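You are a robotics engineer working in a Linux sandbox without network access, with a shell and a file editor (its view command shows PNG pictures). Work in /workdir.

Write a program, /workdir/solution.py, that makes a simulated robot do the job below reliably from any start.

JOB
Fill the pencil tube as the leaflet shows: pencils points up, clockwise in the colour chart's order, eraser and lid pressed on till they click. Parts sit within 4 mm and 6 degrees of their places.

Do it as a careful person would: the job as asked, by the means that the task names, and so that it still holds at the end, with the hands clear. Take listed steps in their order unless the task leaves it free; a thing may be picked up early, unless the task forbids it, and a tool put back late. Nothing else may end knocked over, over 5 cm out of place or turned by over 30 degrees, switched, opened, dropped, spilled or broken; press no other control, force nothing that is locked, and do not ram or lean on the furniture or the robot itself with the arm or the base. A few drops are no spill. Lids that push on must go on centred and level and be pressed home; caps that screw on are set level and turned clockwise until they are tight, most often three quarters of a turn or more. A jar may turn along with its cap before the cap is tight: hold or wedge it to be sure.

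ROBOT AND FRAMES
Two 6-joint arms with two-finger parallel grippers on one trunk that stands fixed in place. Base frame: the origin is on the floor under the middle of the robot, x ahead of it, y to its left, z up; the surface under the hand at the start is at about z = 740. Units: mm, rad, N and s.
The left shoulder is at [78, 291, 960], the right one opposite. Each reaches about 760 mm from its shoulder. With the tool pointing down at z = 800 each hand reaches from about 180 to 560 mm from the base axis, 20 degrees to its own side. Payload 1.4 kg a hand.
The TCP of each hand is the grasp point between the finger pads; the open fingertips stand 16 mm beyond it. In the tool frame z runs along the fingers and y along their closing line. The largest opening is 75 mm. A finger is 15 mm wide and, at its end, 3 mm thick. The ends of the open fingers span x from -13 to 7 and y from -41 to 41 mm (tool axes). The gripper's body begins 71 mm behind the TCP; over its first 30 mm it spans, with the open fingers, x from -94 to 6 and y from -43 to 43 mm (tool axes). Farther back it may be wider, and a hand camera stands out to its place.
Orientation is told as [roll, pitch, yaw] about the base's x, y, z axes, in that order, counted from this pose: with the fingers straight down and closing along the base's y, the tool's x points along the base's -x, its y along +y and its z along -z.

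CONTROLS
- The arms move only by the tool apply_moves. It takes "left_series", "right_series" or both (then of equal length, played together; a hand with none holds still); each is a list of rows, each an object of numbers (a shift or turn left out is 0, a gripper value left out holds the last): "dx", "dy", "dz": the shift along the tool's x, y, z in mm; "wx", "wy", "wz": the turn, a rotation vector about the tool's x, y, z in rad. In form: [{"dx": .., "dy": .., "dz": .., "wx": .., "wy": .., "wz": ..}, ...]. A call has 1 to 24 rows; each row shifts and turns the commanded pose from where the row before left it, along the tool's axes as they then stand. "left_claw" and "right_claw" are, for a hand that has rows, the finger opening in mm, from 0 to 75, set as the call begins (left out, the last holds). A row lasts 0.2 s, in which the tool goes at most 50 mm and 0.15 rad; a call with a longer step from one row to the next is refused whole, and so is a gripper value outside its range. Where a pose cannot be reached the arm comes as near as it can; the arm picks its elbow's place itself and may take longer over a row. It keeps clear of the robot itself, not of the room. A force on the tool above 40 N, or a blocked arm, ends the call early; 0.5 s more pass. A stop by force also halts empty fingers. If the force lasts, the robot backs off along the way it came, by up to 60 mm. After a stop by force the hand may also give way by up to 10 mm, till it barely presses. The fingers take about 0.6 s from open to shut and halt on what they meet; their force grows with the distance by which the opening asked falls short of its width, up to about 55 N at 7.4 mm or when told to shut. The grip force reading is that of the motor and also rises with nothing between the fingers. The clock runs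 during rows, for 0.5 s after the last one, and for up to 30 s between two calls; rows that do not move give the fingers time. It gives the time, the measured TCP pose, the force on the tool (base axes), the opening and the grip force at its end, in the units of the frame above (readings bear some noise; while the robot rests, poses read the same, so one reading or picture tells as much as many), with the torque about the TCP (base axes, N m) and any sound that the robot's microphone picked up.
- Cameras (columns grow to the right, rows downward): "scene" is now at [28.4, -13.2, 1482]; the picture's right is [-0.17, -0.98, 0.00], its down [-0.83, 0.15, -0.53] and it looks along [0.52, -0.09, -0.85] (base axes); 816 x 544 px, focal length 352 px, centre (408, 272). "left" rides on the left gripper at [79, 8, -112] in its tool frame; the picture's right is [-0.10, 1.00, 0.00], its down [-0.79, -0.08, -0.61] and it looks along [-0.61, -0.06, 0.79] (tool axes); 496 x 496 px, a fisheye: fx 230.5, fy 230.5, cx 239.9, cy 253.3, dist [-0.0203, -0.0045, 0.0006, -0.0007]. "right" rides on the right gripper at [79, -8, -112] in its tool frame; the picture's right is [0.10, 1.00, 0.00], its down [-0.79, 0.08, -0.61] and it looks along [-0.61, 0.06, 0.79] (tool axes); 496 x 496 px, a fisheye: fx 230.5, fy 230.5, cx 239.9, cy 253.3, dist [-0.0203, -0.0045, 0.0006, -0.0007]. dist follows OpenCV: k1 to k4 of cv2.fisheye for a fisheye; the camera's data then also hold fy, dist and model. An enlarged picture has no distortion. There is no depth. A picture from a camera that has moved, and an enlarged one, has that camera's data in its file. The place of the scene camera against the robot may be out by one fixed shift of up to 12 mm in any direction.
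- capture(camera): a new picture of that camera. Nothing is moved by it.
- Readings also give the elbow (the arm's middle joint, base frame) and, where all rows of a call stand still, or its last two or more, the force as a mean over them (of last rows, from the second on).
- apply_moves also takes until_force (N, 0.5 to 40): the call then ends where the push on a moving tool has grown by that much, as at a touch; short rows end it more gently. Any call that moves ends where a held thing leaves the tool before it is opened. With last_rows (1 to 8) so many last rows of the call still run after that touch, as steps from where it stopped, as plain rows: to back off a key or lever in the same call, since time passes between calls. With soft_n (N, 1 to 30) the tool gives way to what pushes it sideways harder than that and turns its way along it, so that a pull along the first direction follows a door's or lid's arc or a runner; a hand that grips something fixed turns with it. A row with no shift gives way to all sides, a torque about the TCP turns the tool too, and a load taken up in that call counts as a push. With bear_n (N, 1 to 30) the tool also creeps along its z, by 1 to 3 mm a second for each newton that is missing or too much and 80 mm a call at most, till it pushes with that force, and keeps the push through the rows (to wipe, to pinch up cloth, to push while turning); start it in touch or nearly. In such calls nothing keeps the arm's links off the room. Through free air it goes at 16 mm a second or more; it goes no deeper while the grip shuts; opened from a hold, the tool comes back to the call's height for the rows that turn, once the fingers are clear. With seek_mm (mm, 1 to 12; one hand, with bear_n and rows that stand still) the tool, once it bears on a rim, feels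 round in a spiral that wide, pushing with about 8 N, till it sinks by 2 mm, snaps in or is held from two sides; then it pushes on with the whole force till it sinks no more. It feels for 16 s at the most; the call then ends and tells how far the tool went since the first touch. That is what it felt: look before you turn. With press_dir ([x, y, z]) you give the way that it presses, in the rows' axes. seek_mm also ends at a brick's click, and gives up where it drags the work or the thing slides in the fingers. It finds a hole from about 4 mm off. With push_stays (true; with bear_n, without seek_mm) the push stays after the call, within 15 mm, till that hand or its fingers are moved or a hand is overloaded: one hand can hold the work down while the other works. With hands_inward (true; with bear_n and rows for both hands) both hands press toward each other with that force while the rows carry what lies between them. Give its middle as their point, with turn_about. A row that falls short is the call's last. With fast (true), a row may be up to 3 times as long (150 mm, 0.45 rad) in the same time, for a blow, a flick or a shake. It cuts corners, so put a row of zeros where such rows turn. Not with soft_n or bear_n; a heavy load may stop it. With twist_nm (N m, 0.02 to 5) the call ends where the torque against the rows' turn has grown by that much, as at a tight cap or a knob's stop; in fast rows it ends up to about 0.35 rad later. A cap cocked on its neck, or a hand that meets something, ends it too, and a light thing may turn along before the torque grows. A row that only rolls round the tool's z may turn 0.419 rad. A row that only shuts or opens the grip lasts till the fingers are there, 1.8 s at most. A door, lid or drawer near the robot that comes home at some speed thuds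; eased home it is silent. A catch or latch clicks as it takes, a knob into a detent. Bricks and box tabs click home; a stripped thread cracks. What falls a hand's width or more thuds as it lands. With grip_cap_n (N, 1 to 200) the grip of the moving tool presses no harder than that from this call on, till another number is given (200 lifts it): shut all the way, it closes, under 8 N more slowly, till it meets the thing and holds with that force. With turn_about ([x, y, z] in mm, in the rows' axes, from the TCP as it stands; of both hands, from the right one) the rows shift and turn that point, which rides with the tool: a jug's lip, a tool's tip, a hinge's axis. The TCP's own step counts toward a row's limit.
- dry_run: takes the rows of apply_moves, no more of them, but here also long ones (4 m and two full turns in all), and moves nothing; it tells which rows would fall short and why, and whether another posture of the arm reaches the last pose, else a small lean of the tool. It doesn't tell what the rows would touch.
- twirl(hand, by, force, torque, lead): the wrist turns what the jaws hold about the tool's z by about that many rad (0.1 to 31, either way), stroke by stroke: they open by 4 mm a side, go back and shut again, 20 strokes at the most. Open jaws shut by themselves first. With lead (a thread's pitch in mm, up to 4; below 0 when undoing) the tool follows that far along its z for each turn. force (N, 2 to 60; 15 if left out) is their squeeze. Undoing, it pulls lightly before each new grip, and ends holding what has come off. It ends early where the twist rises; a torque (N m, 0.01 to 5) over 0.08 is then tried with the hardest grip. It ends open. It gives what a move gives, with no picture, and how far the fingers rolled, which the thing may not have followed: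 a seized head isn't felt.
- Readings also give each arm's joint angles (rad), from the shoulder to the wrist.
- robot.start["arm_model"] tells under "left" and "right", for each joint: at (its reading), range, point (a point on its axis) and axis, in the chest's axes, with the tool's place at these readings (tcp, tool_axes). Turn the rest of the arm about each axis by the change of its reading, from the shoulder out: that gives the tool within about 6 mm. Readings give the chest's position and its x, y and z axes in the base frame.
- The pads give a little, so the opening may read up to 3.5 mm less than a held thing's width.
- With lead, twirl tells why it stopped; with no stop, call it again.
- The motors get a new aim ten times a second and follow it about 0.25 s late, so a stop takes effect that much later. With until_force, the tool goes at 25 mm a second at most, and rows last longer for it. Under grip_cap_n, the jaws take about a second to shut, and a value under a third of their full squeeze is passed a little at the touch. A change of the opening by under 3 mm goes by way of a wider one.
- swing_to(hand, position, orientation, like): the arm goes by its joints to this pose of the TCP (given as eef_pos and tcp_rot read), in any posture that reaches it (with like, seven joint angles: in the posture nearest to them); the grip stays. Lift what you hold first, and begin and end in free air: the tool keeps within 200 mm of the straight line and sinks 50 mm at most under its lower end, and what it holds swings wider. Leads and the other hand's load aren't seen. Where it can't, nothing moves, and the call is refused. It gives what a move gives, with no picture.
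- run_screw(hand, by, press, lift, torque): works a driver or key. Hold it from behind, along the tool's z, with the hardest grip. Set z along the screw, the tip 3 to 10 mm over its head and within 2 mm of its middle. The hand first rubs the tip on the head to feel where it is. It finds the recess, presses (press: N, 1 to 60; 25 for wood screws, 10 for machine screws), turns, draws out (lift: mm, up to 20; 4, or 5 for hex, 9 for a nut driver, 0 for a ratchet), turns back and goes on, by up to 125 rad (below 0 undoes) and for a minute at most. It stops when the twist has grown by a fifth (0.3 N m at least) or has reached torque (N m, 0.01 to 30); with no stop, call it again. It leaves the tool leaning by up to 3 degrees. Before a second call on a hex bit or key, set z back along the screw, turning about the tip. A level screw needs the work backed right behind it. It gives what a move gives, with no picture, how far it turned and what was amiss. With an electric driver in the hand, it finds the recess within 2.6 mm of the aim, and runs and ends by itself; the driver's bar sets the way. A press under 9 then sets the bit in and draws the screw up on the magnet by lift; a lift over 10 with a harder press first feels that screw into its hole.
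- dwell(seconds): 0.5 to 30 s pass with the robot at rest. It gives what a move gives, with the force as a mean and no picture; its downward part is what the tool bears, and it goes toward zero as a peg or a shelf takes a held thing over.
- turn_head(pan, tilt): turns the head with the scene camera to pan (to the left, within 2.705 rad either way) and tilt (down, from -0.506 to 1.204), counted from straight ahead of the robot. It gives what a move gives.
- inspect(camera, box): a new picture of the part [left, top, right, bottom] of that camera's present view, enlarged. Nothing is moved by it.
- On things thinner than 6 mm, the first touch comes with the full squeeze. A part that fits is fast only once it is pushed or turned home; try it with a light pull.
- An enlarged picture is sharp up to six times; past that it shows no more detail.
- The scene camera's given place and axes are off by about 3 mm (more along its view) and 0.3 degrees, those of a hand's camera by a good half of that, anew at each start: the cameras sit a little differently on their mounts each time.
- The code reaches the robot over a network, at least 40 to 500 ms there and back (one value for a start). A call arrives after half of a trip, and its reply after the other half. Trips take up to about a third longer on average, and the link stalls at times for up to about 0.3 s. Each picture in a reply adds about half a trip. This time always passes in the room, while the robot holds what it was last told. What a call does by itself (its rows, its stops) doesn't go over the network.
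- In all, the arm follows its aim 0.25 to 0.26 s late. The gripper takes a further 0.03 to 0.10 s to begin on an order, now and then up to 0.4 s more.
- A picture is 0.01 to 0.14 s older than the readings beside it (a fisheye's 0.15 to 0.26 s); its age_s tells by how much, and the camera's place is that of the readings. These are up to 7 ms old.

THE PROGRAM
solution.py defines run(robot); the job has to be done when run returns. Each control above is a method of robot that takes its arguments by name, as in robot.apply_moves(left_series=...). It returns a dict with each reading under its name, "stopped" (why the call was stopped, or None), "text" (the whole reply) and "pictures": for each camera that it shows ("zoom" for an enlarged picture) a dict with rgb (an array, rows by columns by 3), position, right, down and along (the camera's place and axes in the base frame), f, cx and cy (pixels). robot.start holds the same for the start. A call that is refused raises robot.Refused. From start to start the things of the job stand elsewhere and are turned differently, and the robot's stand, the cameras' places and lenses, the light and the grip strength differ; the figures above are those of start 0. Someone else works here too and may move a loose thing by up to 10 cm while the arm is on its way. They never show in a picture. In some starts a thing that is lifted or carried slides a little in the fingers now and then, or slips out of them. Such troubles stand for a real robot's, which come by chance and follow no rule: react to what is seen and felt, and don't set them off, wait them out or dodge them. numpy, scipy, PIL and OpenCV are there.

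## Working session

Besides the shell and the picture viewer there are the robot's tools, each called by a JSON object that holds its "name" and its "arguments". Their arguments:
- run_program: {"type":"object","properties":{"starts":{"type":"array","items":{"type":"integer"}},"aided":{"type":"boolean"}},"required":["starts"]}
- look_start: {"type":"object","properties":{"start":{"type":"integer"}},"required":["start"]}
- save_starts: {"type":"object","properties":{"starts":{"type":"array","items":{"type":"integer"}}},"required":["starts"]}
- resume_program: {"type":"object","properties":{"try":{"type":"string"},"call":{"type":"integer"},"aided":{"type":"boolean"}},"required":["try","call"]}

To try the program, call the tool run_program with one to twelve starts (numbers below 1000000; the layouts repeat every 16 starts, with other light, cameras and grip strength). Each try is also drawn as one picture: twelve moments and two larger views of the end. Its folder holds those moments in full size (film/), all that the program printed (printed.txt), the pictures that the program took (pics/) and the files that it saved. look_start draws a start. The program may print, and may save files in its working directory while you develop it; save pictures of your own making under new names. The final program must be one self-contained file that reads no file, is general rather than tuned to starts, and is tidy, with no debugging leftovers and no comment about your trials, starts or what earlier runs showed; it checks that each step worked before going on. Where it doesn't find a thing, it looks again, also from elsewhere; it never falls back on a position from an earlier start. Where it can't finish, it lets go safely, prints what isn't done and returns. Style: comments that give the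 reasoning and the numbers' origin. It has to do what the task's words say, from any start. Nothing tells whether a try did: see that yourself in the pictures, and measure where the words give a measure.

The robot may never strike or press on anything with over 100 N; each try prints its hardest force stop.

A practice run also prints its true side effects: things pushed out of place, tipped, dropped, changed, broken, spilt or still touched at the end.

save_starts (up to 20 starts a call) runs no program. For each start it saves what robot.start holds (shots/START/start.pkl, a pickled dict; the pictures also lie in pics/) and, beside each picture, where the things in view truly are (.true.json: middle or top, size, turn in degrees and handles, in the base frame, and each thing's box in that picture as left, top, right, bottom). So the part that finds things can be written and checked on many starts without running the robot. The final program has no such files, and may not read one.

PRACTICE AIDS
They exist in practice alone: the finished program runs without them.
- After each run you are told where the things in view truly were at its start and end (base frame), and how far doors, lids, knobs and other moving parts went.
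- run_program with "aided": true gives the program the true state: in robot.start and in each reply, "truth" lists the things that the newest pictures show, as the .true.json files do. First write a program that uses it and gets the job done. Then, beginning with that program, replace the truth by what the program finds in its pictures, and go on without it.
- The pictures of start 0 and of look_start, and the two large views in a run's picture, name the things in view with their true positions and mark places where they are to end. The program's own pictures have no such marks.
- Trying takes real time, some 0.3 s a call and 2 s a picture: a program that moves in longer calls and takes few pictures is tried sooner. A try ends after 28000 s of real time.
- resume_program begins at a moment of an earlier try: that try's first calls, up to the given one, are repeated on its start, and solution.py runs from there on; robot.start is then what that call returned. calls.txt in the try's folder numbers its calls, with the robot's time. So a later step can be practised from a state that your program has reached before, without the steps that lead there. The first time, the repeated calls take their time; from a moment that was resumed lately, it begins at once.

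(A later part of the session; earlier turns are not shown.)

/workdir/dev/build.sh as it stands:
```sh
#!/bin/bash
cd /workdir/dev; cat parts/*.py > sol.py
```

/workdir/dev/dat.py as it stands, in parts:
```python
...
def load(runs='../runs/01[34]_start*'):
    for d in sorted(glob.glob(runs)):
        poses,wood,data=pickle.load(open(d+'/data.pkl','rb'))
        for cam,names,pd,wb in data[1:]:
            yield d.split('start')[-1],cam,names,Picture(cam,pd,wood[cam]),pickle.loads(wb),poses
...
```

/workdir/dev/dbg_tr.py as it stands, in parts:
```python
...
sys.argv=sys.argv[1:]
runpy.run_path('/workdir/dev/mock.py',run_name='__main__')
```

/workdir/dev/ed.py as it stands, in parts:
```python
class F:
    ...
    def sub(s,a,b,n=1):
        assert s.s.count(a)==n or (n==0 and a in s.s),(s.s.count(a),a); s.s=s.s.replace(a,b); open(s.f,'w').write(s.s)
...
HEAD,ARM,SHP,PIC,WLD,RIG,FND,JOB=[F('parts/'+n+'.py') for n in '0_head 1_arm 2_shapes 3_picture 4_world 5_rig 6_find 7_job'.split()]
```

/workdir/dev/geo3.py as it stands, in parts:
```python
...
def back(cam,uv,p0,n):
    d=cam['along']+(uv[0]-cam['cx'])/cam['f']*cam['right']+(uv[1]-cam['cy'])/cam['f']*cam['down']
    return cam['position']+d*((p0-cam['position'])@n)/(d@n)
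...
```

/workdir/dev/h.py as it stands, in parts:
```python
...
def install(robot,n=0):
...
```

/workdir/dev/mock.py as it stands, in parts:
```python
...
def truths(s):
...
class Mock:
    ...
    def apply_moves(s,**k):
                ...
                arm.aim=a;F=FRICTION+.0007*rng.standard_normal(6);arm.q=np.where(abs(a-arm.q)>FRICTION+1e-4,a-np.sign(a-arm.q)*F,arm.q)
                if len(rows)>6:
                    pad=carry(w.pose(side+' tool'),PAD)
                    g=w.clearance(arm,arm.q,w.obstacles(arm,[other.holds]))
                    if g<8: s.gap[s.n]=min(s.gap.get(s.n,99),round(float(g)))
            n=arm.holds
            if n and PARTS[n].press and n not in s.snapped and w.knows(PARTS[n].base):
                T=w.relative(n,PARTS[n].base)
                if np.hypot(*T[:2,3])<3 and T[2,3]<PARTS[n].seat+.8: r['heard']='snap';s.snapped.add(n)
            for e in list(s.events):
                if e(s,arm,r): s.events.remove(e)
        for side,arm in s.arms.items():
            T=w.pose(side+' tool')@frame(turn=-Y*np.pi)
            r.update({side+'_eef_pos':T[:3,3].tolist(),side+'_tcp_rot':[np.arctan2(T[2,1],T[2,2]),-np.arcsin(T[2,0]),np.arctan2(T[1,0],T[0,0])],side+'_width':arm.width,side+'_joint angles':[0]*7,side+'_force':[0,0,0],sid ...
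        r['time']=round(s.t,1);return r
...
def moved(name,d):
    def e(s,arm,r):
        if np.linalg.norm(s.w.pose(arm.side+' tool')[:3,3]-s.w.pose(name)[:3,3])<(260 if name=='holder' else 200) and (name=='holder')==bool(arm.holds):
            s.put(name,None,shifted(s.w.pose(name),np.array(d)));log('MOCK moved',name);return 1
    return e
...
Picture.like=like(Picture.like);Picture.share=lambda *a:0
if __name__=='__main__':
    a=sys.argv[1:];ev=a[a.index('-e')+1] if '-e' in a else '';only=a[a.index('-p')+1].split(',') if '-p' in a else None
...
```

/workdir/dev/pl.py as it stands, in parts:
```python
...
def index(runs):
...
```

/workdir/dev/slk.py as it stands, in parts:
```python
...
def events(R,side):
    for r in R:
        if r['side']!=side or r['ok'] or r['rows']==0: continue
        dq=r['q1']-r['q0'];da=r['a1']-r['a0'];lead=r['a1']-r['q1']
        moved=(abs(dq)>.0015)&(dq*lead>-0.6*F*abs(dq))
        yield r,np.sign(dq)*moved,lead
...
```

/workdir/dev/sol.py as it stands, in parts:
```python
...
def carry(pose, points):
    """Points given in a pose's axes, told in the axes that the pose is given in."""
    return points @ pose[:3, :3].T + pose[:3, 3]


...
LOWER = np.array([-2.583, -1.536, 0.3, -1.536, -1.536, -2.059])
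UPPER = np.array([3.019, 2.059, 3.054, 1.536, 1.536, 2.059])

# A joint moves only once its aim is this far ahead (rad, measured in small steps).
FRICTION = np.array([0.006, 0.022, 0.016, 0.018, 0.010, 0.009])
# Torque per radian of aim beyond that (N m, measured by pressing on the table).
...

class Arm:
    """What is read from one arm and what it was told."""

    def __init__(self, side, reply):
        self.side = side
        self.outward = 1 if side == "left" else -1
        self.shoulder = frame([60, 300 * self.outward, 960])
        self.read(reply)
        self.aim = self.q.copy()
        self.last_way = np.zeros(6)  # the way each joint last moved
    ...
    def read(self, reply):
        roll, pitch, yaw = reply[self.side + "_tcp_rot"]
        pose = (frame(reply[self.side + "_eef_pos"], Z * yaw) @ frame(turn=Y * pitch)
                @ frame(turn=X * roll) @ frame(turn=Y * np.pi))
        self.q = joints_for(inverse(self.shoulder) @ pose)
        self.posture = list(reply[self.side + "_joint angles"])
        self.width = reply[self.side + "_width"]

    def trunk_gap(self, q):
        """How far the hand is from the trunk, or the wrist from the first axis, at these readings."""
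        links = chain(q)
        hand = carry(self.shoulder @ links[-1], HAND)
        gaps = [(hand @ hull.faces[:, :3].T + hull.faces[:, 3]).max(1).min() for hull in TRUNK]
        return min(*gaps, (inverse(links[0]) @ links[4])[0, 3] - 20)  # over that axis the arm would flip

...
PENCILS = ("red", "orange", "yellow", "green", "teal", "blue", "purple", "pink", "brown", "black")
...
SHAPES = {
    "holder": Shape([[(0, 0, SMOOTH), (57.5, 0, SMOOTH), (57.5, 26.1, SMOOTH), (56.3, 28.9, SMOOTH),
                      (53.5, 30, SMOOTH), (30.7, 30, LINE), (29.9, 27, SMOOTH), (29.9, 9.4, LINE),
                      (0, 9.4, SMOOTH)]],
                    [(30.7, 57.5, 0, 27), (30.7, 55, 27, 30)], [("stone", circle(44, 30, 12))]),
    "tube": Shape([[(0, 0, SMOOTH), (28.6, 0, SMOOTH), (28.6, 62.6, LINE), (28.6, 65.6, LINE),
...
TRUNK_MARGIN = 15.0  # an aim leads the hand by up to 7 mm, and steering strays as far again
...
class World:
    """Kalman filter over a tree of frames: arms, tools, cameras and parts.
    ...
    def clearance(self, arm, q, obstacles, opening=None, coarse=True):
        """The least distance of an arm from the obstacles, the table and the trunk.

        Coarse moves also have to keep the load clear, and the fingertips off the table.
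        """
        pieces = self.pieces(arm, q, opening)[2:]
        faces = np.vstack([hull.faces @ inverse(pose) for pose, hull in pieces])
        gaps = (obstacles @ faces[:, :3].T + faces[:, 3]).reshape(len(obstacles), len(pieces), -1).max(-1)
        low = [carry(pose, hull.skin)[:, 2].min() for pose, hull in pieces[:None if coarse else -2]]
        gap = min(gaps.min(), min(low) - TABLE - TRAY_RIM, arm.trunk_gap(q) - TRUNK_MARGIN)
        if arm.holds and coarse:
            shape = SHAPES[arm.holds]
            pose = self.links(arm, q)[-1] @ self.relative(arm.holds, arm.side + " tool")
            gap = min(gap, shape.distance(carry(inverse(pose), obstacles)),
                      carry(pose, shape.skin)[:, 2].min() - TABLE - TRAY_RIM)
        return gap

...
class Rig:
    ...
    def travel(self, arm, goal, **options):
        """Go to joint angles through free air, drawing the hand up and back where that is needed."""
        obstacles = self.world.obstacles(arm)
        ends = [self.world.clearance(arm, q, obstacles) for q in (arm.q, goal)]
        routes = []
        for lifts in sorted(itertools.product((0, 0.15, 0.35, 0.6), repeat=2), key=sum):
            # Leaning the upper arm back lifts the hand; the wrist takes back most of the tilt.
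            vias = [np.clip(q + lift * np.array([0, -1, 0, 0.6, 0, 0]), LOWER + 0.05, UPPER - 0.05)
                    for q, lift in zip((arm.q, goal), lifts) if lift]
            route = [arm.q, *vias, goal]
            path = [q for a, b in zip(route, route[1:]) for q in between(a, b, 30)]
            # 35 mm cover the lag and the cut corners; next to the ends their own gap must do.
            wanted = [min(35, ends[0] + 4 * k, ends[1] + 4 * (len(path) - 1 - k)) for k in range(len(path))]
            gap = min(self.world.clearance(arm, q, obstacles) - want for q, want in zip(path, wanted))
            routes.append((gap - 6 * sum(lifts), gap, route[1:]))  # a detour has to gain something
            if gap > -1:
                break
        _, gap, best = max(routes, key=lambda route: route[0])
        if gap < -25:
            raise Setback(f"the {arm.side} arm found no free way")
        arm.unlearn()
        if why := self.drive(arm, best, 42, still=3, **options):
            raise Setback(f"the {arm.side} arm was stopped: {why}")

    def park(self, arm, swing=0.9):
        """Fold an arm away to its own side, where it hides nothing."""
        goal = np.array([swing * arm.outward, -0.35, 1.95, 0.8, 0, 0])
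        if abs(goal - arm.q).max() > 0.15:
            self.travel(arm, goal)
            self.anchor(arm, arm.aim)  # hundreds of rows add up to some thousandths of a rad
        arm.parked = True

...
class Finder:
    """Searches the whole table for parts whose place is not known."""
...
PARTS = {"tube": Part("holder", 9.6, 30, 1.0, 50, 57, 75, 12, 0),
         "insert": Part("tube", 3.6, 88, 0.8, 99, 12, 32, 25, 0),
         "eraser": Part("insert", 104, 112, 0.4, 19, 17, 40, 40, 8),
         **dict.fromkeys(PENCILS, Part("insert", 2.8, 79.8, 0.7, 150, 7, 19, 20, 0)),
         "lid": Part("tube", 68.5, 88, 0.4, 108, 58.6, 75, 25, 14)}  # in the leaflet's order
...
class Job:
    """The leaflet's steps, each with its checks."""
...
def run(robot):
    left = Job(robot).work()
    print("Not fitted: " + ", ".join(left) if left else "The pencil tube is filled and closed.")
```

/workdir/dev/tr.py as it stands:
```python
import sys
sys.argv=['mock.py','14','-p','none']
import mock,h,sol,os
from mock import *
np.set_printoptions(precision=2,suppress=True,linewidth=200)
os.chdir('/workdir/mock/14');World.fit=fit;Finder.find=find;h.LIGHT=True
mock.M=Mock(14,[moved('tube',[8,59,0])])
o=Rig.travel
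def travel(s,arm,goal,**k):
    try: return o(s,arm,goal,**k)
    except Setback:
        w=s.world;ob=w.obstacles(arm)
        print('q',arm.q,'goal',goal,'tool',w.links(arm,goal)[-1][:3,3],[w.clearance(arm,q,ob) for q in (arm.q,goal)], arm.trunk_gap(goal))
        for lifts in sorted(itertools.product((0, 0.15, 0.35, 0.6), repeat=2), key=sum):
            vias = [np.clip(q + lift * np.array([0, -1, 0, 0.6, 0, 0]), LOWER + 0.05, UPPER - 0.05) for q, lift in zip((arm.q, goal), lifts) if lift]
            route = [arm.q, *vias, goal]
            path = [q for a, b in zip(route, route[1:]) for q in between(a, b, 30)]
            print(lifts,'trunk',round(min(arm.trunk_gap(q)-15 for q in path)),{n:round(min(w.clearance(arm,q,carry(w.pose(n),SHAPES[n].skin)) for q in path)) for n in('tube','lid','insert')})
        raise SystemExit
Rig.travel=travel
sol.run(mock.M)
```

```bash
cd /workdir/dev; sed -i 's/sol.run(mock.M)/sol.run(install(mock.M))/' tr.py; python3 tr.py
```

```text
29 tube: the right camera does not show the tube where it was
q [-0.9  -0.35  1.95  0.8  -0.   -0.  ] goal [-0.07 -0.35  2.48  0.61 -0.46 -0.8 ] tool [ 297.5  -272.7   898.75] [np.float64(19.804464563721012), np.float64(31.96943411554963)] 46.96943411554963
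(0, 0) trunk 6 {'tube': 6, 'lid': 6, 'insert': 6}
(0, 0.15) trunk 0 {'tube': 0, 'lid': 0, 'insert': 0}
(0.15, 0) trunk -4 {'tube': -4, 'lid': -4, 'insert': -4}
(0.15, 0.15) trunk -9 {'tube': -9, 'lid': -9, 'insert': -9}
(0, 0.35) trunk -18 {'tube': -18, 'lid': -18, 'insert': -18}
(0.35, 0) trunk -11 {'tube': -11, 'lid': -11, 'insert': -11}
(0.15, 0.35) trunk -25 {'tube': -25, 'lid': -25, 'insert': -25}
(0.35, 0.15) trunk -18 {'tube': -18, 'lid': -18, 'insert': -18}
(0, 0.6) trunk -39 {'tube': -39, 'lid': -39, 'insert': -39}
(0.6, 0) trunk -18 {'tube': -18, 'lid': -18, 'insert': -18}
(0.35, 0.35) trunk -29 {'tube': -29, 'lid': -29, 'insert': -29}
(0.15, 0.6) trunk -39 {'tube': -39, 'lid': -39, 'insert': -39}
(0.6, 0.15) trunk -23 {'tube': -23, 'lid': -23, 'insert': -23}
(0.35, 0.6) trunk -41 {'tube': -41, 'lid': -41, 'insert': -41}
(0.6, 0.35) trunk -34 {'tube': -34, 'lid': -34, 'insert': -34}
(0.6, 0.6) trunk -46 {'tube': -46, 'lid': -46, 'insert': -46}
```

```bash
cd /workdir/dev; nproc; free -g | head -2; grep -n "def table_grid" -A8 parts/*.py; cat > fuzz.py <<'E'
"""usage: fuzz.py first count  -- moved parts in the mock"""
import sys,os
os.environ['OMP_NUM_THREADS']=os.environ['OPENBLAS_NUM_THREADS']='1'
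import mock,h,sol,io,contextlib
from mock import *
from multiprocessing import Pool
cv2.setNumThreads(1)
def case(k):
    r=np.random.default_rng(k);n=k%16;name=('tube','insert','eraser','lid')[k//16%4];P=truths(n)
    for _ in range(999):
        a=r.uniform(0,6.283);d=r.uniform(45,100)*np.array([np.cos(a),np.sin(a),0]);p=P[name][:3,3]+d
        if not 300<p[0]<690: continue
        if all(np.linalg.norm(carry(T,SHAPES[m].skin)[:,:2]-p[:2],axis=1).min()>SHAPES[name].radius+(30 if m in PENCILS else 12) for m,T in P.items() if m!=name): return n,name,d,p
def one(k):
    n,name,d,p=case(k);D=f'/tmp/fz/{k}';os.makedirs(D,exist_ok=True);os.chdir(D)
    World.fit=fit;Finder.find=find;h.LIGHT=True
    order=list(PARTS);o=Job.persist;Job.persist=lambda s,x:o(s,x) if x not in PENCILS and order.index(x)<=order.index(name) else True
    M=mock.M=Mock(n,[]);t=Job.take
    def take(s,arm,nm,*a,first=[1]):
        if nm==name and first: first.pop();M.events.append(moved(name,d))
        return t(s,arm,nm,*a)
    Job.take=take;out=io.StringIO()
    with contextlib.redirect_stdout(out):
        try: sol.run(install(M))
        except Exception: print('0 CRASH',traceback.format_exc(limit=-2))
    L=[l.split(' ',1)[-1] for l in out.getvalue().splitlines() if 'does not show' not in l and 'is filled' not in l]
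    g=sorted(M.gap.items(),key=lambda x:x[1])[:2]
    return k,n,name,p[:2].round(),{l:L.count(l) for l in L},g
if __name__=='__main__':
    a,c=map(int,sys.argv[1:3]);t=time.time();bad=0
    with Pool(os.cpu_count(),maxtasksperchild=1) as P:
        for r in P.imap(one,range(a,a+c)):
            if r[4] or r[5]: print(*r,flush=True);bad+=any('Not fitted' in x or 'CRASH' in x for x in r[4])
    print('failed',bad,'of',c,'in',round(time.time()-t))
E
timeout 560 python3 fuzz.py 0 64
```

```text
2
               total        used        free      shared  buff/cache   available
Mem:               3           0           3           0           0           3
parts/3_picture.py:116:def table_grid(step):
parts/3_picture.py-117-    """Spots on the table wherever an arm could work, out to 780 mm from a shoulder."""
parts/3_picture.py-118-    x, y = np.meshgrid(np.arange(230, 800, step), np.arange(-720, 560, step))
parts/3_picture.py-119-    spots = np.column_stack([x.ravel(), y.ravel(), np.full(x.size, TABLE)])
parts/3_picture.py-120-    return spots[np.hypot(spots[:, 0] - 60, abs(spots[:, 1]) - 300) < 780]
parts/3_picture.py-121-
parts/3_picture.py-122-
parts/3_picture.py-123-def point_motions(outline):
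parts/3_picture.py-124-    """How each outline point moves with a twist of its part; turning a round part moves none."""
0 0 tube [ 380. -174.] {'tube: the right arm found no free way': 2} []
3 3 tube [ 564. -377.] {} [(37, 8)]
5 5 tube [ 636. -235.] {} [(36, 5)]
15 15 tube [ 303. -351.] {} [(37, 8)]
19 3 insert [309. -78.] {} [(26, 8)]
21 5 insert [ 365. -400.] {} [(29, 3), (27, 5)]
24 8 insert [ 325. -331.] {} [(35, 5)]
26 10 insert [ 602. -355.] {} [(27, 8)]
29 13 insert [ 414. -486.] {} [(37, 7)]
35 3 eraser [ 636. -180.] {} [(26, 8)]
37 5 eraser [ 547. -630.] {'insert: the insert does not sit home': 1} [(67, 0), (29, 3)]
40 8 eraser [ 615. -613.] {'eraser: the eraser does not go home on the insert': 2} [(126, -69), (193, -69)]
42 10 eraser [ 450. -437.] {} [(27, 8)]
46 14 eraser [ 441. -153.] {'eraser: the eraser does not go home on the insert': 1} [(124, -83), (123, -82)]
48 0 lid [ 510. -480.] {'eraser: the eraser does not go home on the insert': 1} [(119, -69), (118, -67)]
50 2 lid [ 443. -576.] {'eraser: the eraser does not go home on the insert': 1} [(121, -45), (120, -44)]
51 3 lid [ 663. -373.] {} [(26, 8)]
53 5 lid [ 605. -419.] {'insert: the insert does not sit home': 1} [(67, 0), (29, 3)]
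54 6 lid [ 552. -257.] {'lid: the lid does not go home on the tube': 1} [(145, -86), (139, -85)]
55 7 lid [ 412. -433.] {'eraser: the eraser does not go home on the insert': 1} [(116, -68), (108, -67)]
56 8 lid [ 394. -187.] {'eraser: the eraser does not go home on the insert': 1} [(120, -61), (112, -60)]
57 9 lid [538. -93.] {'lid: the lid does not go home on the tube': 1} [(174, -189), (173, -188)]
58 10 lid [ 647. -109.] {} [(27, 8)]
61 13 lid [ 470. -309.] {'lid: the lid does not go home on the tube': 1} [(148, -185), (147, -182)]
62 14 lid [ 389. -445.] {'eraser: the eraser does not go home on the insert': 1} [(115, -84), (114, -83)]
63 15 lid [ 669. -198.] {'lid: the lid does not go home on the tube': 1} [(147, -100), (148, -100)]
failed 0 of 64 in 275
```

```bash
cd /workdir/dev; awk '$1>=52 && $1<=110' /tmp/fz/37/log.txt | cut -c1-190
```

```text
52 LOOK right f783 tube:q0.80/41 d0.0 holder:q0.80/32 d0.0 | [9.89191791e-03 7.11957688e-02 1.33461611e+01] lean [ 2 -2] sd [0.59023236 0.2195594  0.41007808]
53  sr 0.6 0.0 -0.1 -3.0 > 0.2 -0.0 -0.5 r 3 -6 -30 F 0 0 0 push 0 z 10.9 
53 == release
55 CLAW right (75,) w75 grip 0 F[0 0 0] 
56  sr 8.0 -6.0 -5.8 23.3 > 0.1 -1.0 0.4 r 10 6 7 
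57  sr 8.0 -3.0 -3.4 11.8 > 0.1 -0.2 0.3 r -2 7 3 
58  sr 8.0 -2.9 -3.6 12.2 > 0.5 -0.6 0.4 r -5 12 2 
59 LOOK right f418 tube:q0.80/142 d0.0 holder:q0.80/88 d0.0 | [-5.70565225e-05  1.70155765e-04  9.60029595e+00] lean [0 0] sd [0.40903253 0.25628215 0.27862094]
60 TRAVEL right t=28.6 to [ 249.79039956 -539.80018636 1054.18268516] room 0.74 w75.0 
62 LOOK scene f2080 tube:q0.80/138 d0.0 holder:q0.80/100 d0.0 | [4.06386375e-05 1.06310180e-04 9.60018673e+00] lean [0 0] sd [0.21722059 0.2365846  0.24859196]
62 == fit insert
63 LOOK scene f2087 insert:q0.80/190 d0.0 
63 == take insert 32
64 TRAVEL right t=30.6 to [ 305.80318347 -319.24064249  948.16336442] room 0.66 w32.0 
65 LOOK right f748 insert:q0.80/183 d0.1 
66  sr 6.0 8.8 -0.8 -24.4 > -0.2 -0.1 -0.9 r -0 3 -1 
67  sr 6.0 8.5 -0.9 -25.3 > 0.2 -0.2 -0.4 r -0 1 -1 
68 LOOK right f699 insert:q0.80/181 d0.0 
69  sr 2.5 13.0 -1.3 -35.2 > -0.5 -0.1 -0.6 r 1 2 -3 
70 LOOK right f618 insert:q0.80/181 d0.0 
71  sr 1.8 8.1 -0.8 -23.8 > -0.8 -0.1 -1.0 r 1 3 -3 
72 LOOK right f564 insert:q0.80/170 d0.0 
73 CLAW right (0, 25) w11.5 grip 0 F[0 0 0] 
74  sr 8.0 0.0 0.0 35.0 > -0.2 0.0 0.3 r -0 -0 0 
74 == approach 0.7418353307967328
75 TRAVEL right t=38.0 to [ 371.41196814 -157.56298875  962.65121681] room 0.91 w11.5 
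76 LOOK right f413 insert:q0.80/149 d0.1 | [  3.95041836   1.90834365 110.6394633 ] lean [-8  0] sd [2.0951764  2.12583682 1.75285805]
77 LOOK right f763 insert:q0.80/31 d0.0 tube:q0.80/92 d0.0 holder:q0.80/25 d0.1 | [  3.88724878   1.91130046 110.61933474] lean [-8  0] sd [0.32867171 0.54467494 0.36249773]
78  sr 1.5 0.6 4.3 -15.6 > -1.0 0.1 -1.3 r -2 2 -16 
78 == insert 0.7418353307967328
79 LOOK right f764 insert:q0.80/32 d0.0 tube:q0.80/92 d0.0 holder:q0.80/23 d0.0 | [-0.49988527  0.86661136 96.30418085] lean [2 0] sd [0.32612422 0.35896401 0.4661595 ]
80 LOOK scene f2080 insert:q0.80/89 d0.0 tube:q0.80/102 d0.0 holder:q0.80/90 d0.0 | [-0.50180045  0.86760231 96.303449  ] lean [2 0] sd [0.23323724 0.26390133 0.36164265]
81  sr 0.6 -1.0 0.1 -5.8 > -0.1 -0.1 -1.6 r 5 -4 -43 
81 == sink 0.7418353307967328
82  sr 0.6 -0.1 -0.1 -4.0 > 0.6 0.2 0.3 r 4 -3 -43 F 0 0 0 push 0 z 87.8 
83  sr 0.6 0.6 0.2 -7.0 > 0.0 -0.1 -0.5 r 2 2 -43 F 0 0 0 push 0 z 81.4 
84  sr 0.6 0.0 -0.1 -9.0 > 0.3 0.0 -0.8 r 2 2 -43 F 0 0 0 push 0 z 73.1 
85  sr 0.6 0.3 -0.0 -9.0 > -0.6 -0.4 -1.3 r 2 4 -43 F 0 0 0 push 0 z 65.5 
86 LOOK right f758 insert:q0.80/97 d0.0 tube:q0.80/91 d0.0 holder:q0.80/19 d0.0 | [-0.65908921  0.36950851 65.46784629] lean [ 0 -4] sd [0.3735667  0.4292193  0.33266288]
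87  sr 0.6 -0.6 -0.4 -9.0 > -0.6 -0.4 -1.3 r 2 4 -43 F 0 0 0 push 0 z 57.8 
88  sr 0.6 -0.5 -0.4 -9.0 > -0.2 -0.2 -1.1 r 2 3 -43 F 0 0 0 push 0 z 49.9 
89  sr 0.6 -0.2 -0.3 -9.0 > -0.1 -0.2 -0.9 r 2 2 -43 F 0 0 0 push 0 z 41.8 
90 LOOK right f836 insert:q0.80/103 d0.0 tube:q0.80/87 d0.0 holder:q0.80/11 d0.0 | [-0.24817362  0.0856498  41.82281582] lean [ 0 -2] sd [0.36070351 0.43466196 0.30986897]
91  sr 0.6 -0.1 -0.3 -9.0 > -0.3 -0.3 -1.2 r 2 3 -43 F 0 0 0 push 0 z 34.1 
92  sr 0.6 -0.3 -0.4 -9.0 > -0.4 -0.4 -1.2 r 2 4 -43 F 0 0 0 push 0 z 26.3 
93  sr 0.6 -0.4 -0.4 -9.0 > 0.5 -0.1 -0.7 r 3 1 -43 F 0 0 0 push 0 z 18.0 
94 LOOK right f859 insert:q0.80/115 d0.0 tube:q0.80/63 d0.0 holder:hid | [ 0.29547038 -0.28988886 17.99316024] lean [-1 -2] sd [0.39479171 0.48366037 0.29355667]
95  sr 0.6 0.5 -0.1 -7.2 > 0.1 -0.2 -0.9 r 2 2 -43 F 0 0 0 push 0 z 11.7 
96  sr 0.6 0.1 -0.3 -4.0 > -0.6 -0.4 -1.9 r 3 1 -44 F 0 0 0 push 0 z 9.5 
97  sr 0.6 -0.6 -0.5 -3.0 > -0.2 -0.3 -1.8 r 5 -2 -44 F 0 0 0 push 0 z 8.4 
98  sr 0.6 -0.2 -0.3 -2.0 > -0.1 -0.2 -1.6 r 6 -3 -45 F 0 0 0 push 0 z 7.9 
99  sr 0.6 -0.1 -0.2 -2.0 > 6.6 2.8 4.1 r 10 -23 -28 F 0 0 0 push 2 z 1.9 
99 == release
101 CLAW right (32,) w32 grip 0 F[0 0 0] 
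102  sr 8.0 -5.7 -5.8 23.4 > 0.5 -0.8 0.5 r 11 5 7 
103  sr 8.0 -2.6 -3.3 11.9 > 0.2 -0.5 0.9 r 1 -2 1 
104  sr 8.0 -2.4 -3.8 12.8 > 0.7 0.1 1.5 r 2 -4 1 
105 LOOK right f636 insert:q0.30/112 d15.1 tube:q0.80/128 d0.0 | [-2.84217094e-14  5.68434189e-14  3.60000000e+00] lean [0 0] sd [0.80224684 0.80224684 2.0008998 ]
106 TRAVEL right t=52.8 to [ 250.02961997 -540.01910629 1054.33994161] room 0.74 w32.0 
108 LOOK scene f2087 insert:q0.30/125 d15.7 tube:q0.80/138 d0.0 | [1.42108547e-14 0.00000000e+00 3.60000000e+00] lean [0 0] sd [0.80448741 0.80448741 2.00179919]
108 PRINT insert: the insert does not sit home
108 == recover
109 LOOK scene f2080 holder:q0.80/83 d0.0 
109 == fit insert
110 LOOK scene f2087 insert:q0.80/138 d9.0 | [ 7.94601818 -6.24254939 -6.88376278] lean [-20  14] sd [0.86469873 0.84120774 1.29372929]
110 == take insert 32
```

```bash
cd /workdir; grep -n "swing_to" runs/034_start101/calls.txt | head -12; grep -n "swing_to" runs/034_start99/calls.txt | head -12; cat dev/ed.py; cat dev/mont.py | head -30
```

```text
2:2 4.6 s swing_to
4:4 9.5 s swing_to
68:68 90.8 s swing_to
82:82 108.5 s swing_to
83:83 109.3 s swing_to
90:90 119.9 s swing_to
114:114 175.0 s swing_to
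129:129 206.5 s swing_to
174:174 262.1 s swing_to
208:208 306.9 s swing_to
243:243 357.5 s swing_to
280:280 400.2 s swing_to
2:2 4.9 s swing_to
4:4 10.4 s swing_to
70:70 86.8 s swing_to
97:97 123.8 s swing_to
137:137 169.8 s swing_to
181:181 224.5 s swing_to
215:215 273.5 s swing_to
257:257 319.3 s swing_to
292:292 369.7 s swing_to
330:330 411.7 s swing_to
364:364 459.7 s swing_to
401:401 501.3 s swing_to
class F:
    def __init__(s,f): s.f='/workdir/dev/'+f; s.s=open(s.f).read()
    def sub(s,a,b,n=1):
        assert s.s.count(a)==n or (n==0 and a in s.s),(s.s.count(a),a); s.s=s.s.replace(a,b); open(s.f,'w').write(s.s)
    def cut(s,a,b,new):
        i=s.s.index(a);j=s.s.index(b,i) if b else len(s.s);s.s=s.s[:i]+new+s.s[j:]; open(s.f,'w').write(s.s)
HEAD,ARM,SHP,PIC,WLD,RIG,FND,JOB=[F('parts/'+n+'.py') for n in '0_head 1_arm 2_shapes 3_picture 4_world 5_rig 6_find 7_job'.split()]
import sys,cv2,numpy as np
def mont(ims,out,cols=3,h=496,labels=None):
    L=[]
    for i,im in enumerate(ims):
        lab=labels[i] if labels else None
        if isinstance(im,str):
            lab=lab or im.split('/')[-1];im=cv2.imread(im)
        else: im=np.ascontiguousarray(im[:,:,::-1])
        im=cv2.resize(im,(int(im.shape[1]*h/im.shape[0]),h),interpolation=cv2.INTER_AREA)
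        if lab: cv2.putText(im,str(lab),(4,16),0,.5,(0,255,255),1)
        L.append(im)
    R=[np.hstack(L[i:i+cols]) for i in range(0,len(L),cols)]
    w=max(r.shape[1] for r in R)
    cv2.imwrite(out,np.vstack([np.pad(r,((0,0),(0,w-r.shape[1]),(0,0))) for r in R]),[1,90])
if __name__=='__main__':
    mont(sys.argv[3:],'/workdir/v/a.jpg',int(sys.argv[1]),int(sys.argv[2]))
```

```bash
cd /workdir; sed -n 68,116p runs/034_start101/calls.txt | awk '{printf "%s:%s ", $1, substr($4,1,3)}'; echo; ls runs/034_start101/pics/*.png | head -90 | xargs -n1 basename | tr '\n' ' '; echo; python3 - <<'E'
import json,glob
for s in (101,99):
    fs=sorted(glob.glob(f'/workdir/runs/034_start{s}/pics/*.json'));print(len(fs),fs[0],fs[-1])
    print(json.load(open(fs[10])).keys())
E
```

```text
68:swi 69:ins 70:ins 71:app 72:ins 73:app 74:app 75:ins 76:app 77:ins 78:app 79:ins 80:app 81:app 82:swi 83:swi 84:app 85:app 86:app 87:app 88:app 89:app 90:swi 91:ins 92:ins 93:ins 94:ins 95:ins 96:ins 97:ins 98:ins 99:ins 100:ins 101:cap 102:ins 103:app 104:ins 105:app 106:app 107:ins 108:app 109:app 110:ins 111:app 112:app 113:app 114:swi 115:ins 116:cap 
000_left.png 000_right.png 000_scene.png 006_scene.png 007_zoom.png 008_zoom.png 009_zoom.png 011_zoom.png 012_zoom.png 014_zoom.png 015_zoom.png 017_zoom.png 018_zoom.png 020_zoom.png 021_zoom.png 022_zoom.png 023_zoom.png 024_zoom.png 025_zoom.png 026_zoom.png 027_zoom.png 028_zoom.png 030_zoom.png 031_zoom.png 032_zoom.png 033_zoom.png 034_zoom.png 035_zoom.png 036_zoom.png 039_zoom.png 042_zoom.png 046_zoom.png 049_zoom.png 054_zoom.png 055_zoom.png 060_zoom.png 061_zoom.png 072_zoom.png 079_zoom.png 083_zoom.png 084_zoom.png 087_zoom.png 090_zoom.png 092_zoom.png 095_zoom.png 1001_zoom.png 1007_zoom.png 1008_zoom.png 1013_zoom.png 1019_zoom.png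 1023_zoom.png 1024_zoom.png 1038_zoom.png 1041_zoom.png 109_zoom.png 110_zoom.png 111_zoom.png 113_zoom.png 114_zoom.png 115_zoom.png 116_zoom.png 117_zoom.png 118_zoom.png 119_zoom.png 120_scene.png 121_zoom.png 124_zoom.png 128_zoom.png 131_zoom.png 137_zoom.png 138_scene.png 154_zoom.png 157_zoom.png 160_zoom.png 162_zoom.png 165_zoom.png 170_zoom.png 171_zoom.png 174_zoom.png 175_zoom.png 185_zoom.png 189_zoom.png 192_zoom.png 195_zoom.png 200_zoom.png 203_zoom.png 204_zoom.png 207_zoom.png 210_zoom.png 213_zoom.png 
316 /workdir/runs/034_start101/pics/000_left.json /workdir/runs/034_start101/pics/999_zoom.json
dict_keys(['position', 'right', 'down', 'along', 'f', 'cx', 'cy', 'age_s'])
295 /workdir/runs/034_start99/pics/000_left.json /workdir/runs/034_start99/pics/996_zoom.json
dict_keys(['position', 'right', 'down', 'along', 'f', 'cx', 'cy', 'age_s'])
```

```bash
cd /workdir/runs/034_start101/pics; python3 /workdir/dev/mont.py 4 330 084_zoom.png 087_zoom.png 090_zoom.png 092_zoom.png 095_zoom.png 110_zoom.png 120_scene.png 121_zoom.png 124_zoom.png 131_zoom.png 137_zoom.png 154_zoom.png
```

```text
(no output)
```

View /workdir/v/a.jpg

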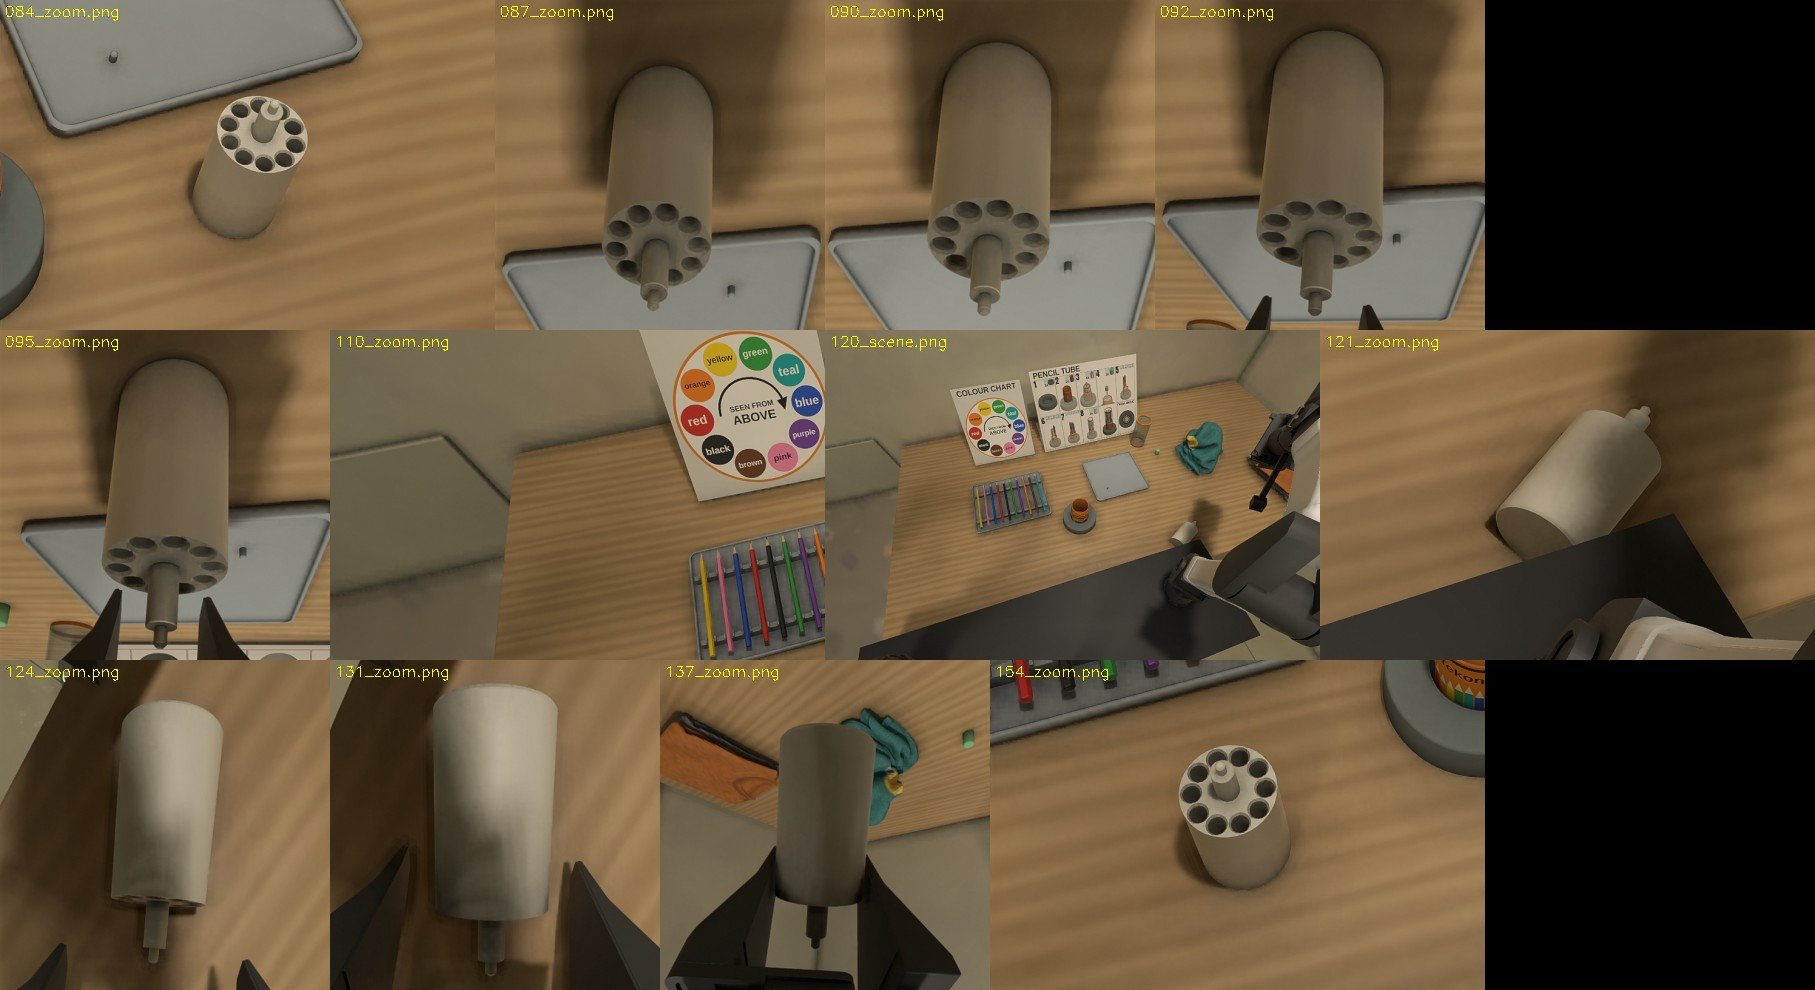

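```bash
cd /workdir; sed -n 70,137p runs/034_start99/calls.txt | awk '{printf "%s:%s ", $1, substr($4,1,3)}'; echo; cd runs/034_start99/pics; F=$(ls *.png | sort -n | awk -F_ '$1>=84 && $1<=150'); echo $F; python3 /workdir/dev/mont.py 5 300 $(echo $F | cut -d' ' -f1-20)
```

```text
70:swi 71:ins 72:ins 73:app 74:ins 75:app 76:app 77:ins 78:app 79:ins 80:app 81:ins 82:app 83:app 84:app 85:ins 86:ins 87:app 88:app 89:app 90:app 91:app 92:app 93:app 94:app 95:app 96:app 97:swi 98:ins 99:app 100:ins 101:ins 102:app 103:ins 104:ins 105:app 106:app 107:app 108:app 109:app 110:app 111:app 112:app 113:app 114:app 115:app 116:app 117:ins 118:app 119:app 120:app 121:ins 122:app 123:app 124:app 125:ins 126:app 127:app 128:app 129:app 130:app 131:app 132:app 133:app 134:app 135:ins 136:app 137:swi 
084_zoom.png 085_zoom.png 088_zoom.png 091_zoom.png 093_zoom.png 096_zoom.png 101_zoom.png 102_zoom.png 116_zoom.png 118_zoom.png 119_zoom.png 122_zoom.png 123_zoom.png 137_zoom.png 142_zoom.png 146_zoom.png
```

View /workdir/v/a.jpg

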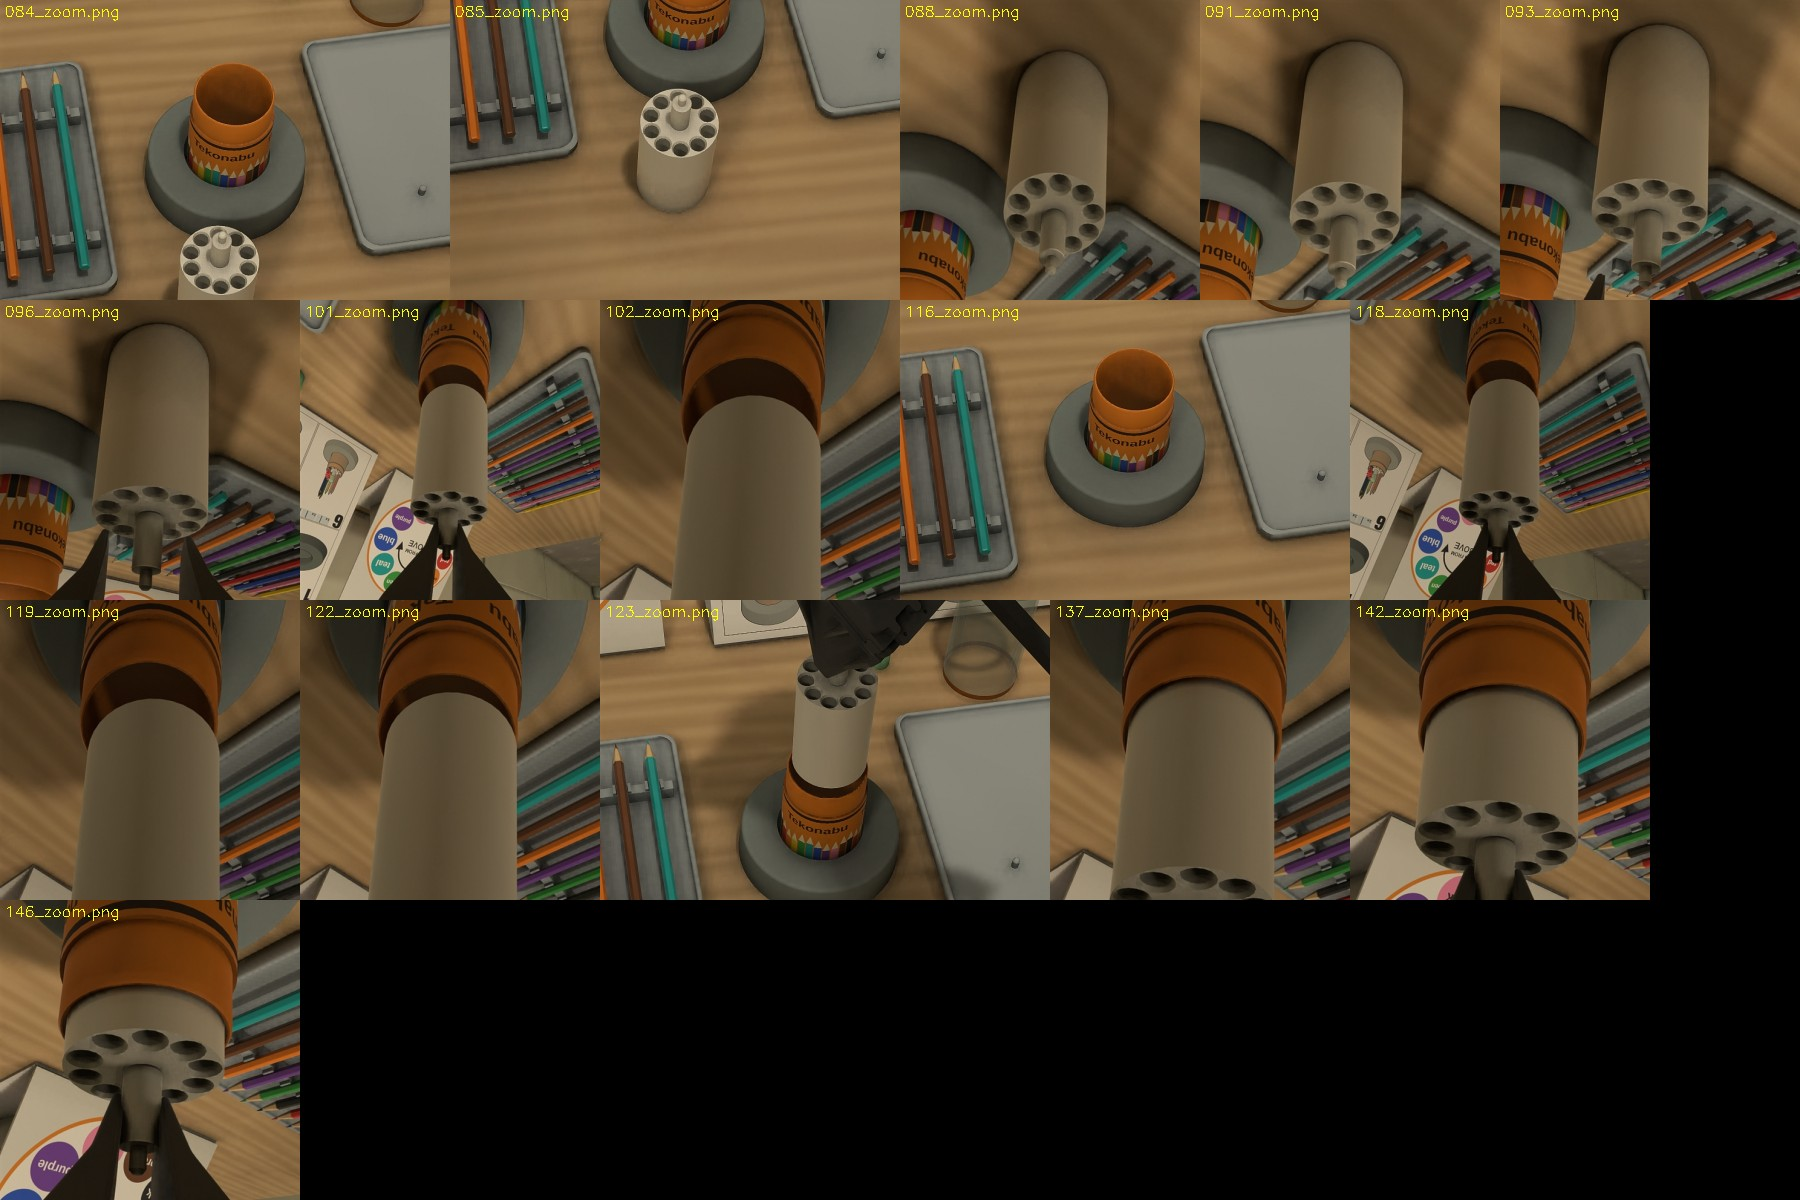

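```bash
cd /workdir/dev; cat > e9.py <<'E'
from ed import *
ARM.sub('''class Arm:
    """What is read''','''def lifted(q, lift):
    """Joint angles with the hand higher by an angle, most of whose tilt the wrist takes back.

    The upper arm leans back as far as when it is parked. More would bring the hand to the
    trunk, so the rest comes from opening the elbow.
    """
    lean = np.clip(q[1] - PARKED[1], 0, lift)
    return np.clip(q + [0, -lean, lean - lift, 0.6 * lift, 0, 0], LOWER + 0.05, UPPER - 0.05)


class Arm:
    """What is read''')
ARM.sub('''UPPER = np.array([3.019, 2.059, 3.054, 1.536, 1.536, 2.059])
''','''UPPER = np.array([3.019, 2.059, 3.054, 1.536, 1.536, 2.059])
# The left arm folded away to its own side, where it hides nothing of the table.
PARKED = np.array([0.9, -0.35, 1.95, 0.8, 0, 0])
''')
RIG.sub('''            # Leaning the upper arm back lifts the hand; the wrist takes back most of the tilt.
            vias = [np.clip(q + lift * np.array([0, -1, 0, 0.6, 0, 0]), LOWER + 0.05, UPPER - 0.05)
                    for q, lift in zip((arm.q, goal), lifts) if lift]
            route = [arm.q, *vias, goal]
''','''            route = [arm.q, *(lifted(q, lift) for q, lift in zip((arm.q, goal), lifts) if lift), goal]
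''')
RIG.sub("drawing the hand up and back where that is needed","lifting the hand on the way where that is needed")
RIG.sub('''    def park(self, arm, swing=0.9):
        """Fold an arm away to its own side, where it hides nothing."""
        goal = np.array([swing * arm.outward, -0.35, 1.95, 0.8, 0, 0])
''','''    def park(self, arm):
        """Fold an arm away, out of the head's view of the table and of the other arm's way."""
        goal = PARKED * [arm.outward, 1, 1, 1, 1, 1]
''')
WLD.sub('''        Coarse moves also have to keep the load clear, and the fingertips off the table.
''','''        Coarse moves also have to keep the load clear, and the fingertips off the table; they
        bring their own margin, so the trunk's is left out.
''')
WLD.sub("arm.trunk_gap(q) - TRUNK_MARGIN)","arm.trunk_gap(q) - TRUNK_MARGIN * (not coarse))")
E
python3 e9.py; ./build.sh; grep -n "park(" sol.py | grep -v "park(arm)\|park(giver)"; python3 undef.py sol.py | grep -v "^unused \."
python3 - <<'E'
s=open('/workdir/dev/mock.py').read()
s=s.replace("if np.hypot(*T[:2,3])<3 and T[2,3]<PARTS[n].seat+.8:","if np.hypot(*T[:2,3])<3+2*max(PARTS[n].seat-T[2,3],0) and PARTS[n].seat-20<T[2,3]<PARTS[n].seat+.8:")
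open('/workdir/dev/mock.py','w').write(s)
E
python3 tr.py; grep -n "Angles count" -B2 -A8 sol.py
```

```text
1009:    def park(self, arm):
unused globals {'run', 'FINGER', 'SHAFT'}
unused methods []
unread attrs set()
long []
29 tube: the right camera does not show the tube where it was
852 The pencil tube is filled and closed.
115-
116-# Joint axes, the links after them and the ranges, as robot.start["arm_model"] tells them.
117:# The last link ends at the TCP. Angles count as for the right arm; the left is its mirror.
118-AXES = np.array([Z, Y, Y, Y, X, Z])
119-LINKS = np.array([[20, 0, 0], [0, 0, 264], [-60, 0, 245], [0, 0, 74], [0, 0, 0], [44, 0, 166.3]])
120-LOWER = np.array([-2.583, -1.536, 0.3, -1.536, -1.536, -2.059])
121-UPPER = np.array([3.019, 2.059, 3.054, 1.536, 1.536, 2.059])
122-# The left arm folded away to its own side, where it hides nothing of the table.
123-PARKED = np.array([0.9, -0.35, 1.95, 0.8, 0, 0])
124-
125-# A joint moves only once its aim is this far ahead (rad, measured in small steps).
```

```bash
cd /workdir/dev; sed -i 's/if not 300<p\[0\]<690: continue/if not 255<p[0]<730 or (k>=64 and _<300 and 330<p[0]<660 and p[1]>-560): continue/' fuzz.py; timeout 570 python3 fuzz.py 64 112
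```

```text
66 2 tube [ 605. -246.] {} [(35, 7)]
96 0 eraser [724. -87.] {'eraser: no hand reaches the eraser': 9, 'Not fitted: eraser, red, orange, yellow, green, teal, blue, purple, pink, brown, black, lid': 1} []
97 1 eraser [ 583. -560.] {'eraser: the eraser does not sit home': 1, 'Not fitted: eraser, red, orange, yellow, green, teal, blue, purple, pink, brown, black, lid': 1} [(84, -2)]
99 3 eraser [ 726. -265.] {'eraser: the eraser does not sit home': 1, 'Not fitted: eraser, red, orange, yellow, green, teal, blue, purple, pink, brown, black, lid': 1} [(67, -4), (82, -2)]
102 6 eraser [ 528. -503.] {'eraser: the eraser does not sit home': 1, 'Not fitted: eraser, red, orange, yellow, green, teal, blue, purple, pink, brown, black, lid': 1} [(82, -2)]
111 15 eraser [ 330. -414.] {'eraser: the eraser does not sit home': 1, 'Not fitted: eraser, red, orange, yellow, green, teal, blue, purple, pink, brown, black, lid': 1} [(82, -3)]
112 0 lid [ 583. -574.] {'lid: the lid does not sit home': 1, 'lid: the lid does not go home on the tube': 7, 'lid: the tube is not where it was': 1, 'Not fitted: lid': 1} [(531, -125), (509, -122)]
113 1 lid [ 708. -341.] {'eraser: the eraser does not sit home': 1, 'Not fitted: eraser, red, orange, yellow, green, teal, blue, purple, pink, brown, black, lid': 1} [(76, -2)]
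114 2 lid [ 380. -563.] {'eraser: the eraser does not sit home': 1, 'Not fitted: eraser, red, orange, yellow, green, teal, blue, purple, pink, brown, black, lid': 1} [(75, -2)]
116 4 lid [ 696. -135.] {'lid: the lid does not sit home': 1, 'lid: the lid does not go home on the tube': 8, 'Not fitted: lid': 1} [(179, -129), (178, -128)]
118 6 lid [ 403. -278.] {'lid: the lid does not sit home': 1, 'lid: the lid does not go home on the tube': 7, 'lid: the tube is not where it was': 1, 'Not fitted: lid': 1} [(512, -126), (515, -125)]
121 9 lid [518. -43.] {'eraser: the eraser does not sit home': 1, 'Not fitted: eraser, red, orange, yellow, green, teal, blue, purple, pink, brown, black, lid': 1} [(99, -3)]
122 10 lid [ 670. -214.] {'eraser: the eraser does not sit home': 1, 'Not fitted: eraser, red, orange, yellow, green, teal, blue, purple, pink, brown, black, lid': 1} [(73, -3)]
124 12 lid [ 539. -306.] {'eraser: the eraser does not sit home': 1, 'Not fitted: eraser, red, orange, yellow, green, teal, blue, purple, pink, brown, black, lid': 1} [(76, -2)]
126 14 lid [ 519. -423.] {'eraser: the eraser does not sit home': 1, 'Not fitted: eraser, red, orange, yellow, green, teal, blue, purple, pink, brown, black, lid': 1} [(74, -2)]
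160 0 eraser [ 693. -146.] {'eraser: the eraser does not sit home': 1, 'Not fitted: eraser, red, orange, yellow, green, teal, blue, purple, pink, brown, black, lid': 1} [(83, -2)]
161 1 eraser [ 693. -522.] {'eraser: the eraser does not sit home': 1, 'Not fitted: eraser, red, orange, yellow, green, teal, blue, purple, pink, brown, black, lid': 1} [(83, -3)]
163 3 eraser [ 689. -284.] {'eraser: no hand reaches the eraser': 9, 'Not fitted: eraser, red, orange, yellow, green, teal, blue, purple, pink, brown, black, lid': 1} []
175 15 eraser [ 327. -441.] {'eraser: the eraser does not sit home': 1, 'Not fitted: eraser, red, orange, yellow, green, teal, blue, purple, pink, brown, black, lid': 1} [(81, -2)]
failed 18 of 112 in 464
```

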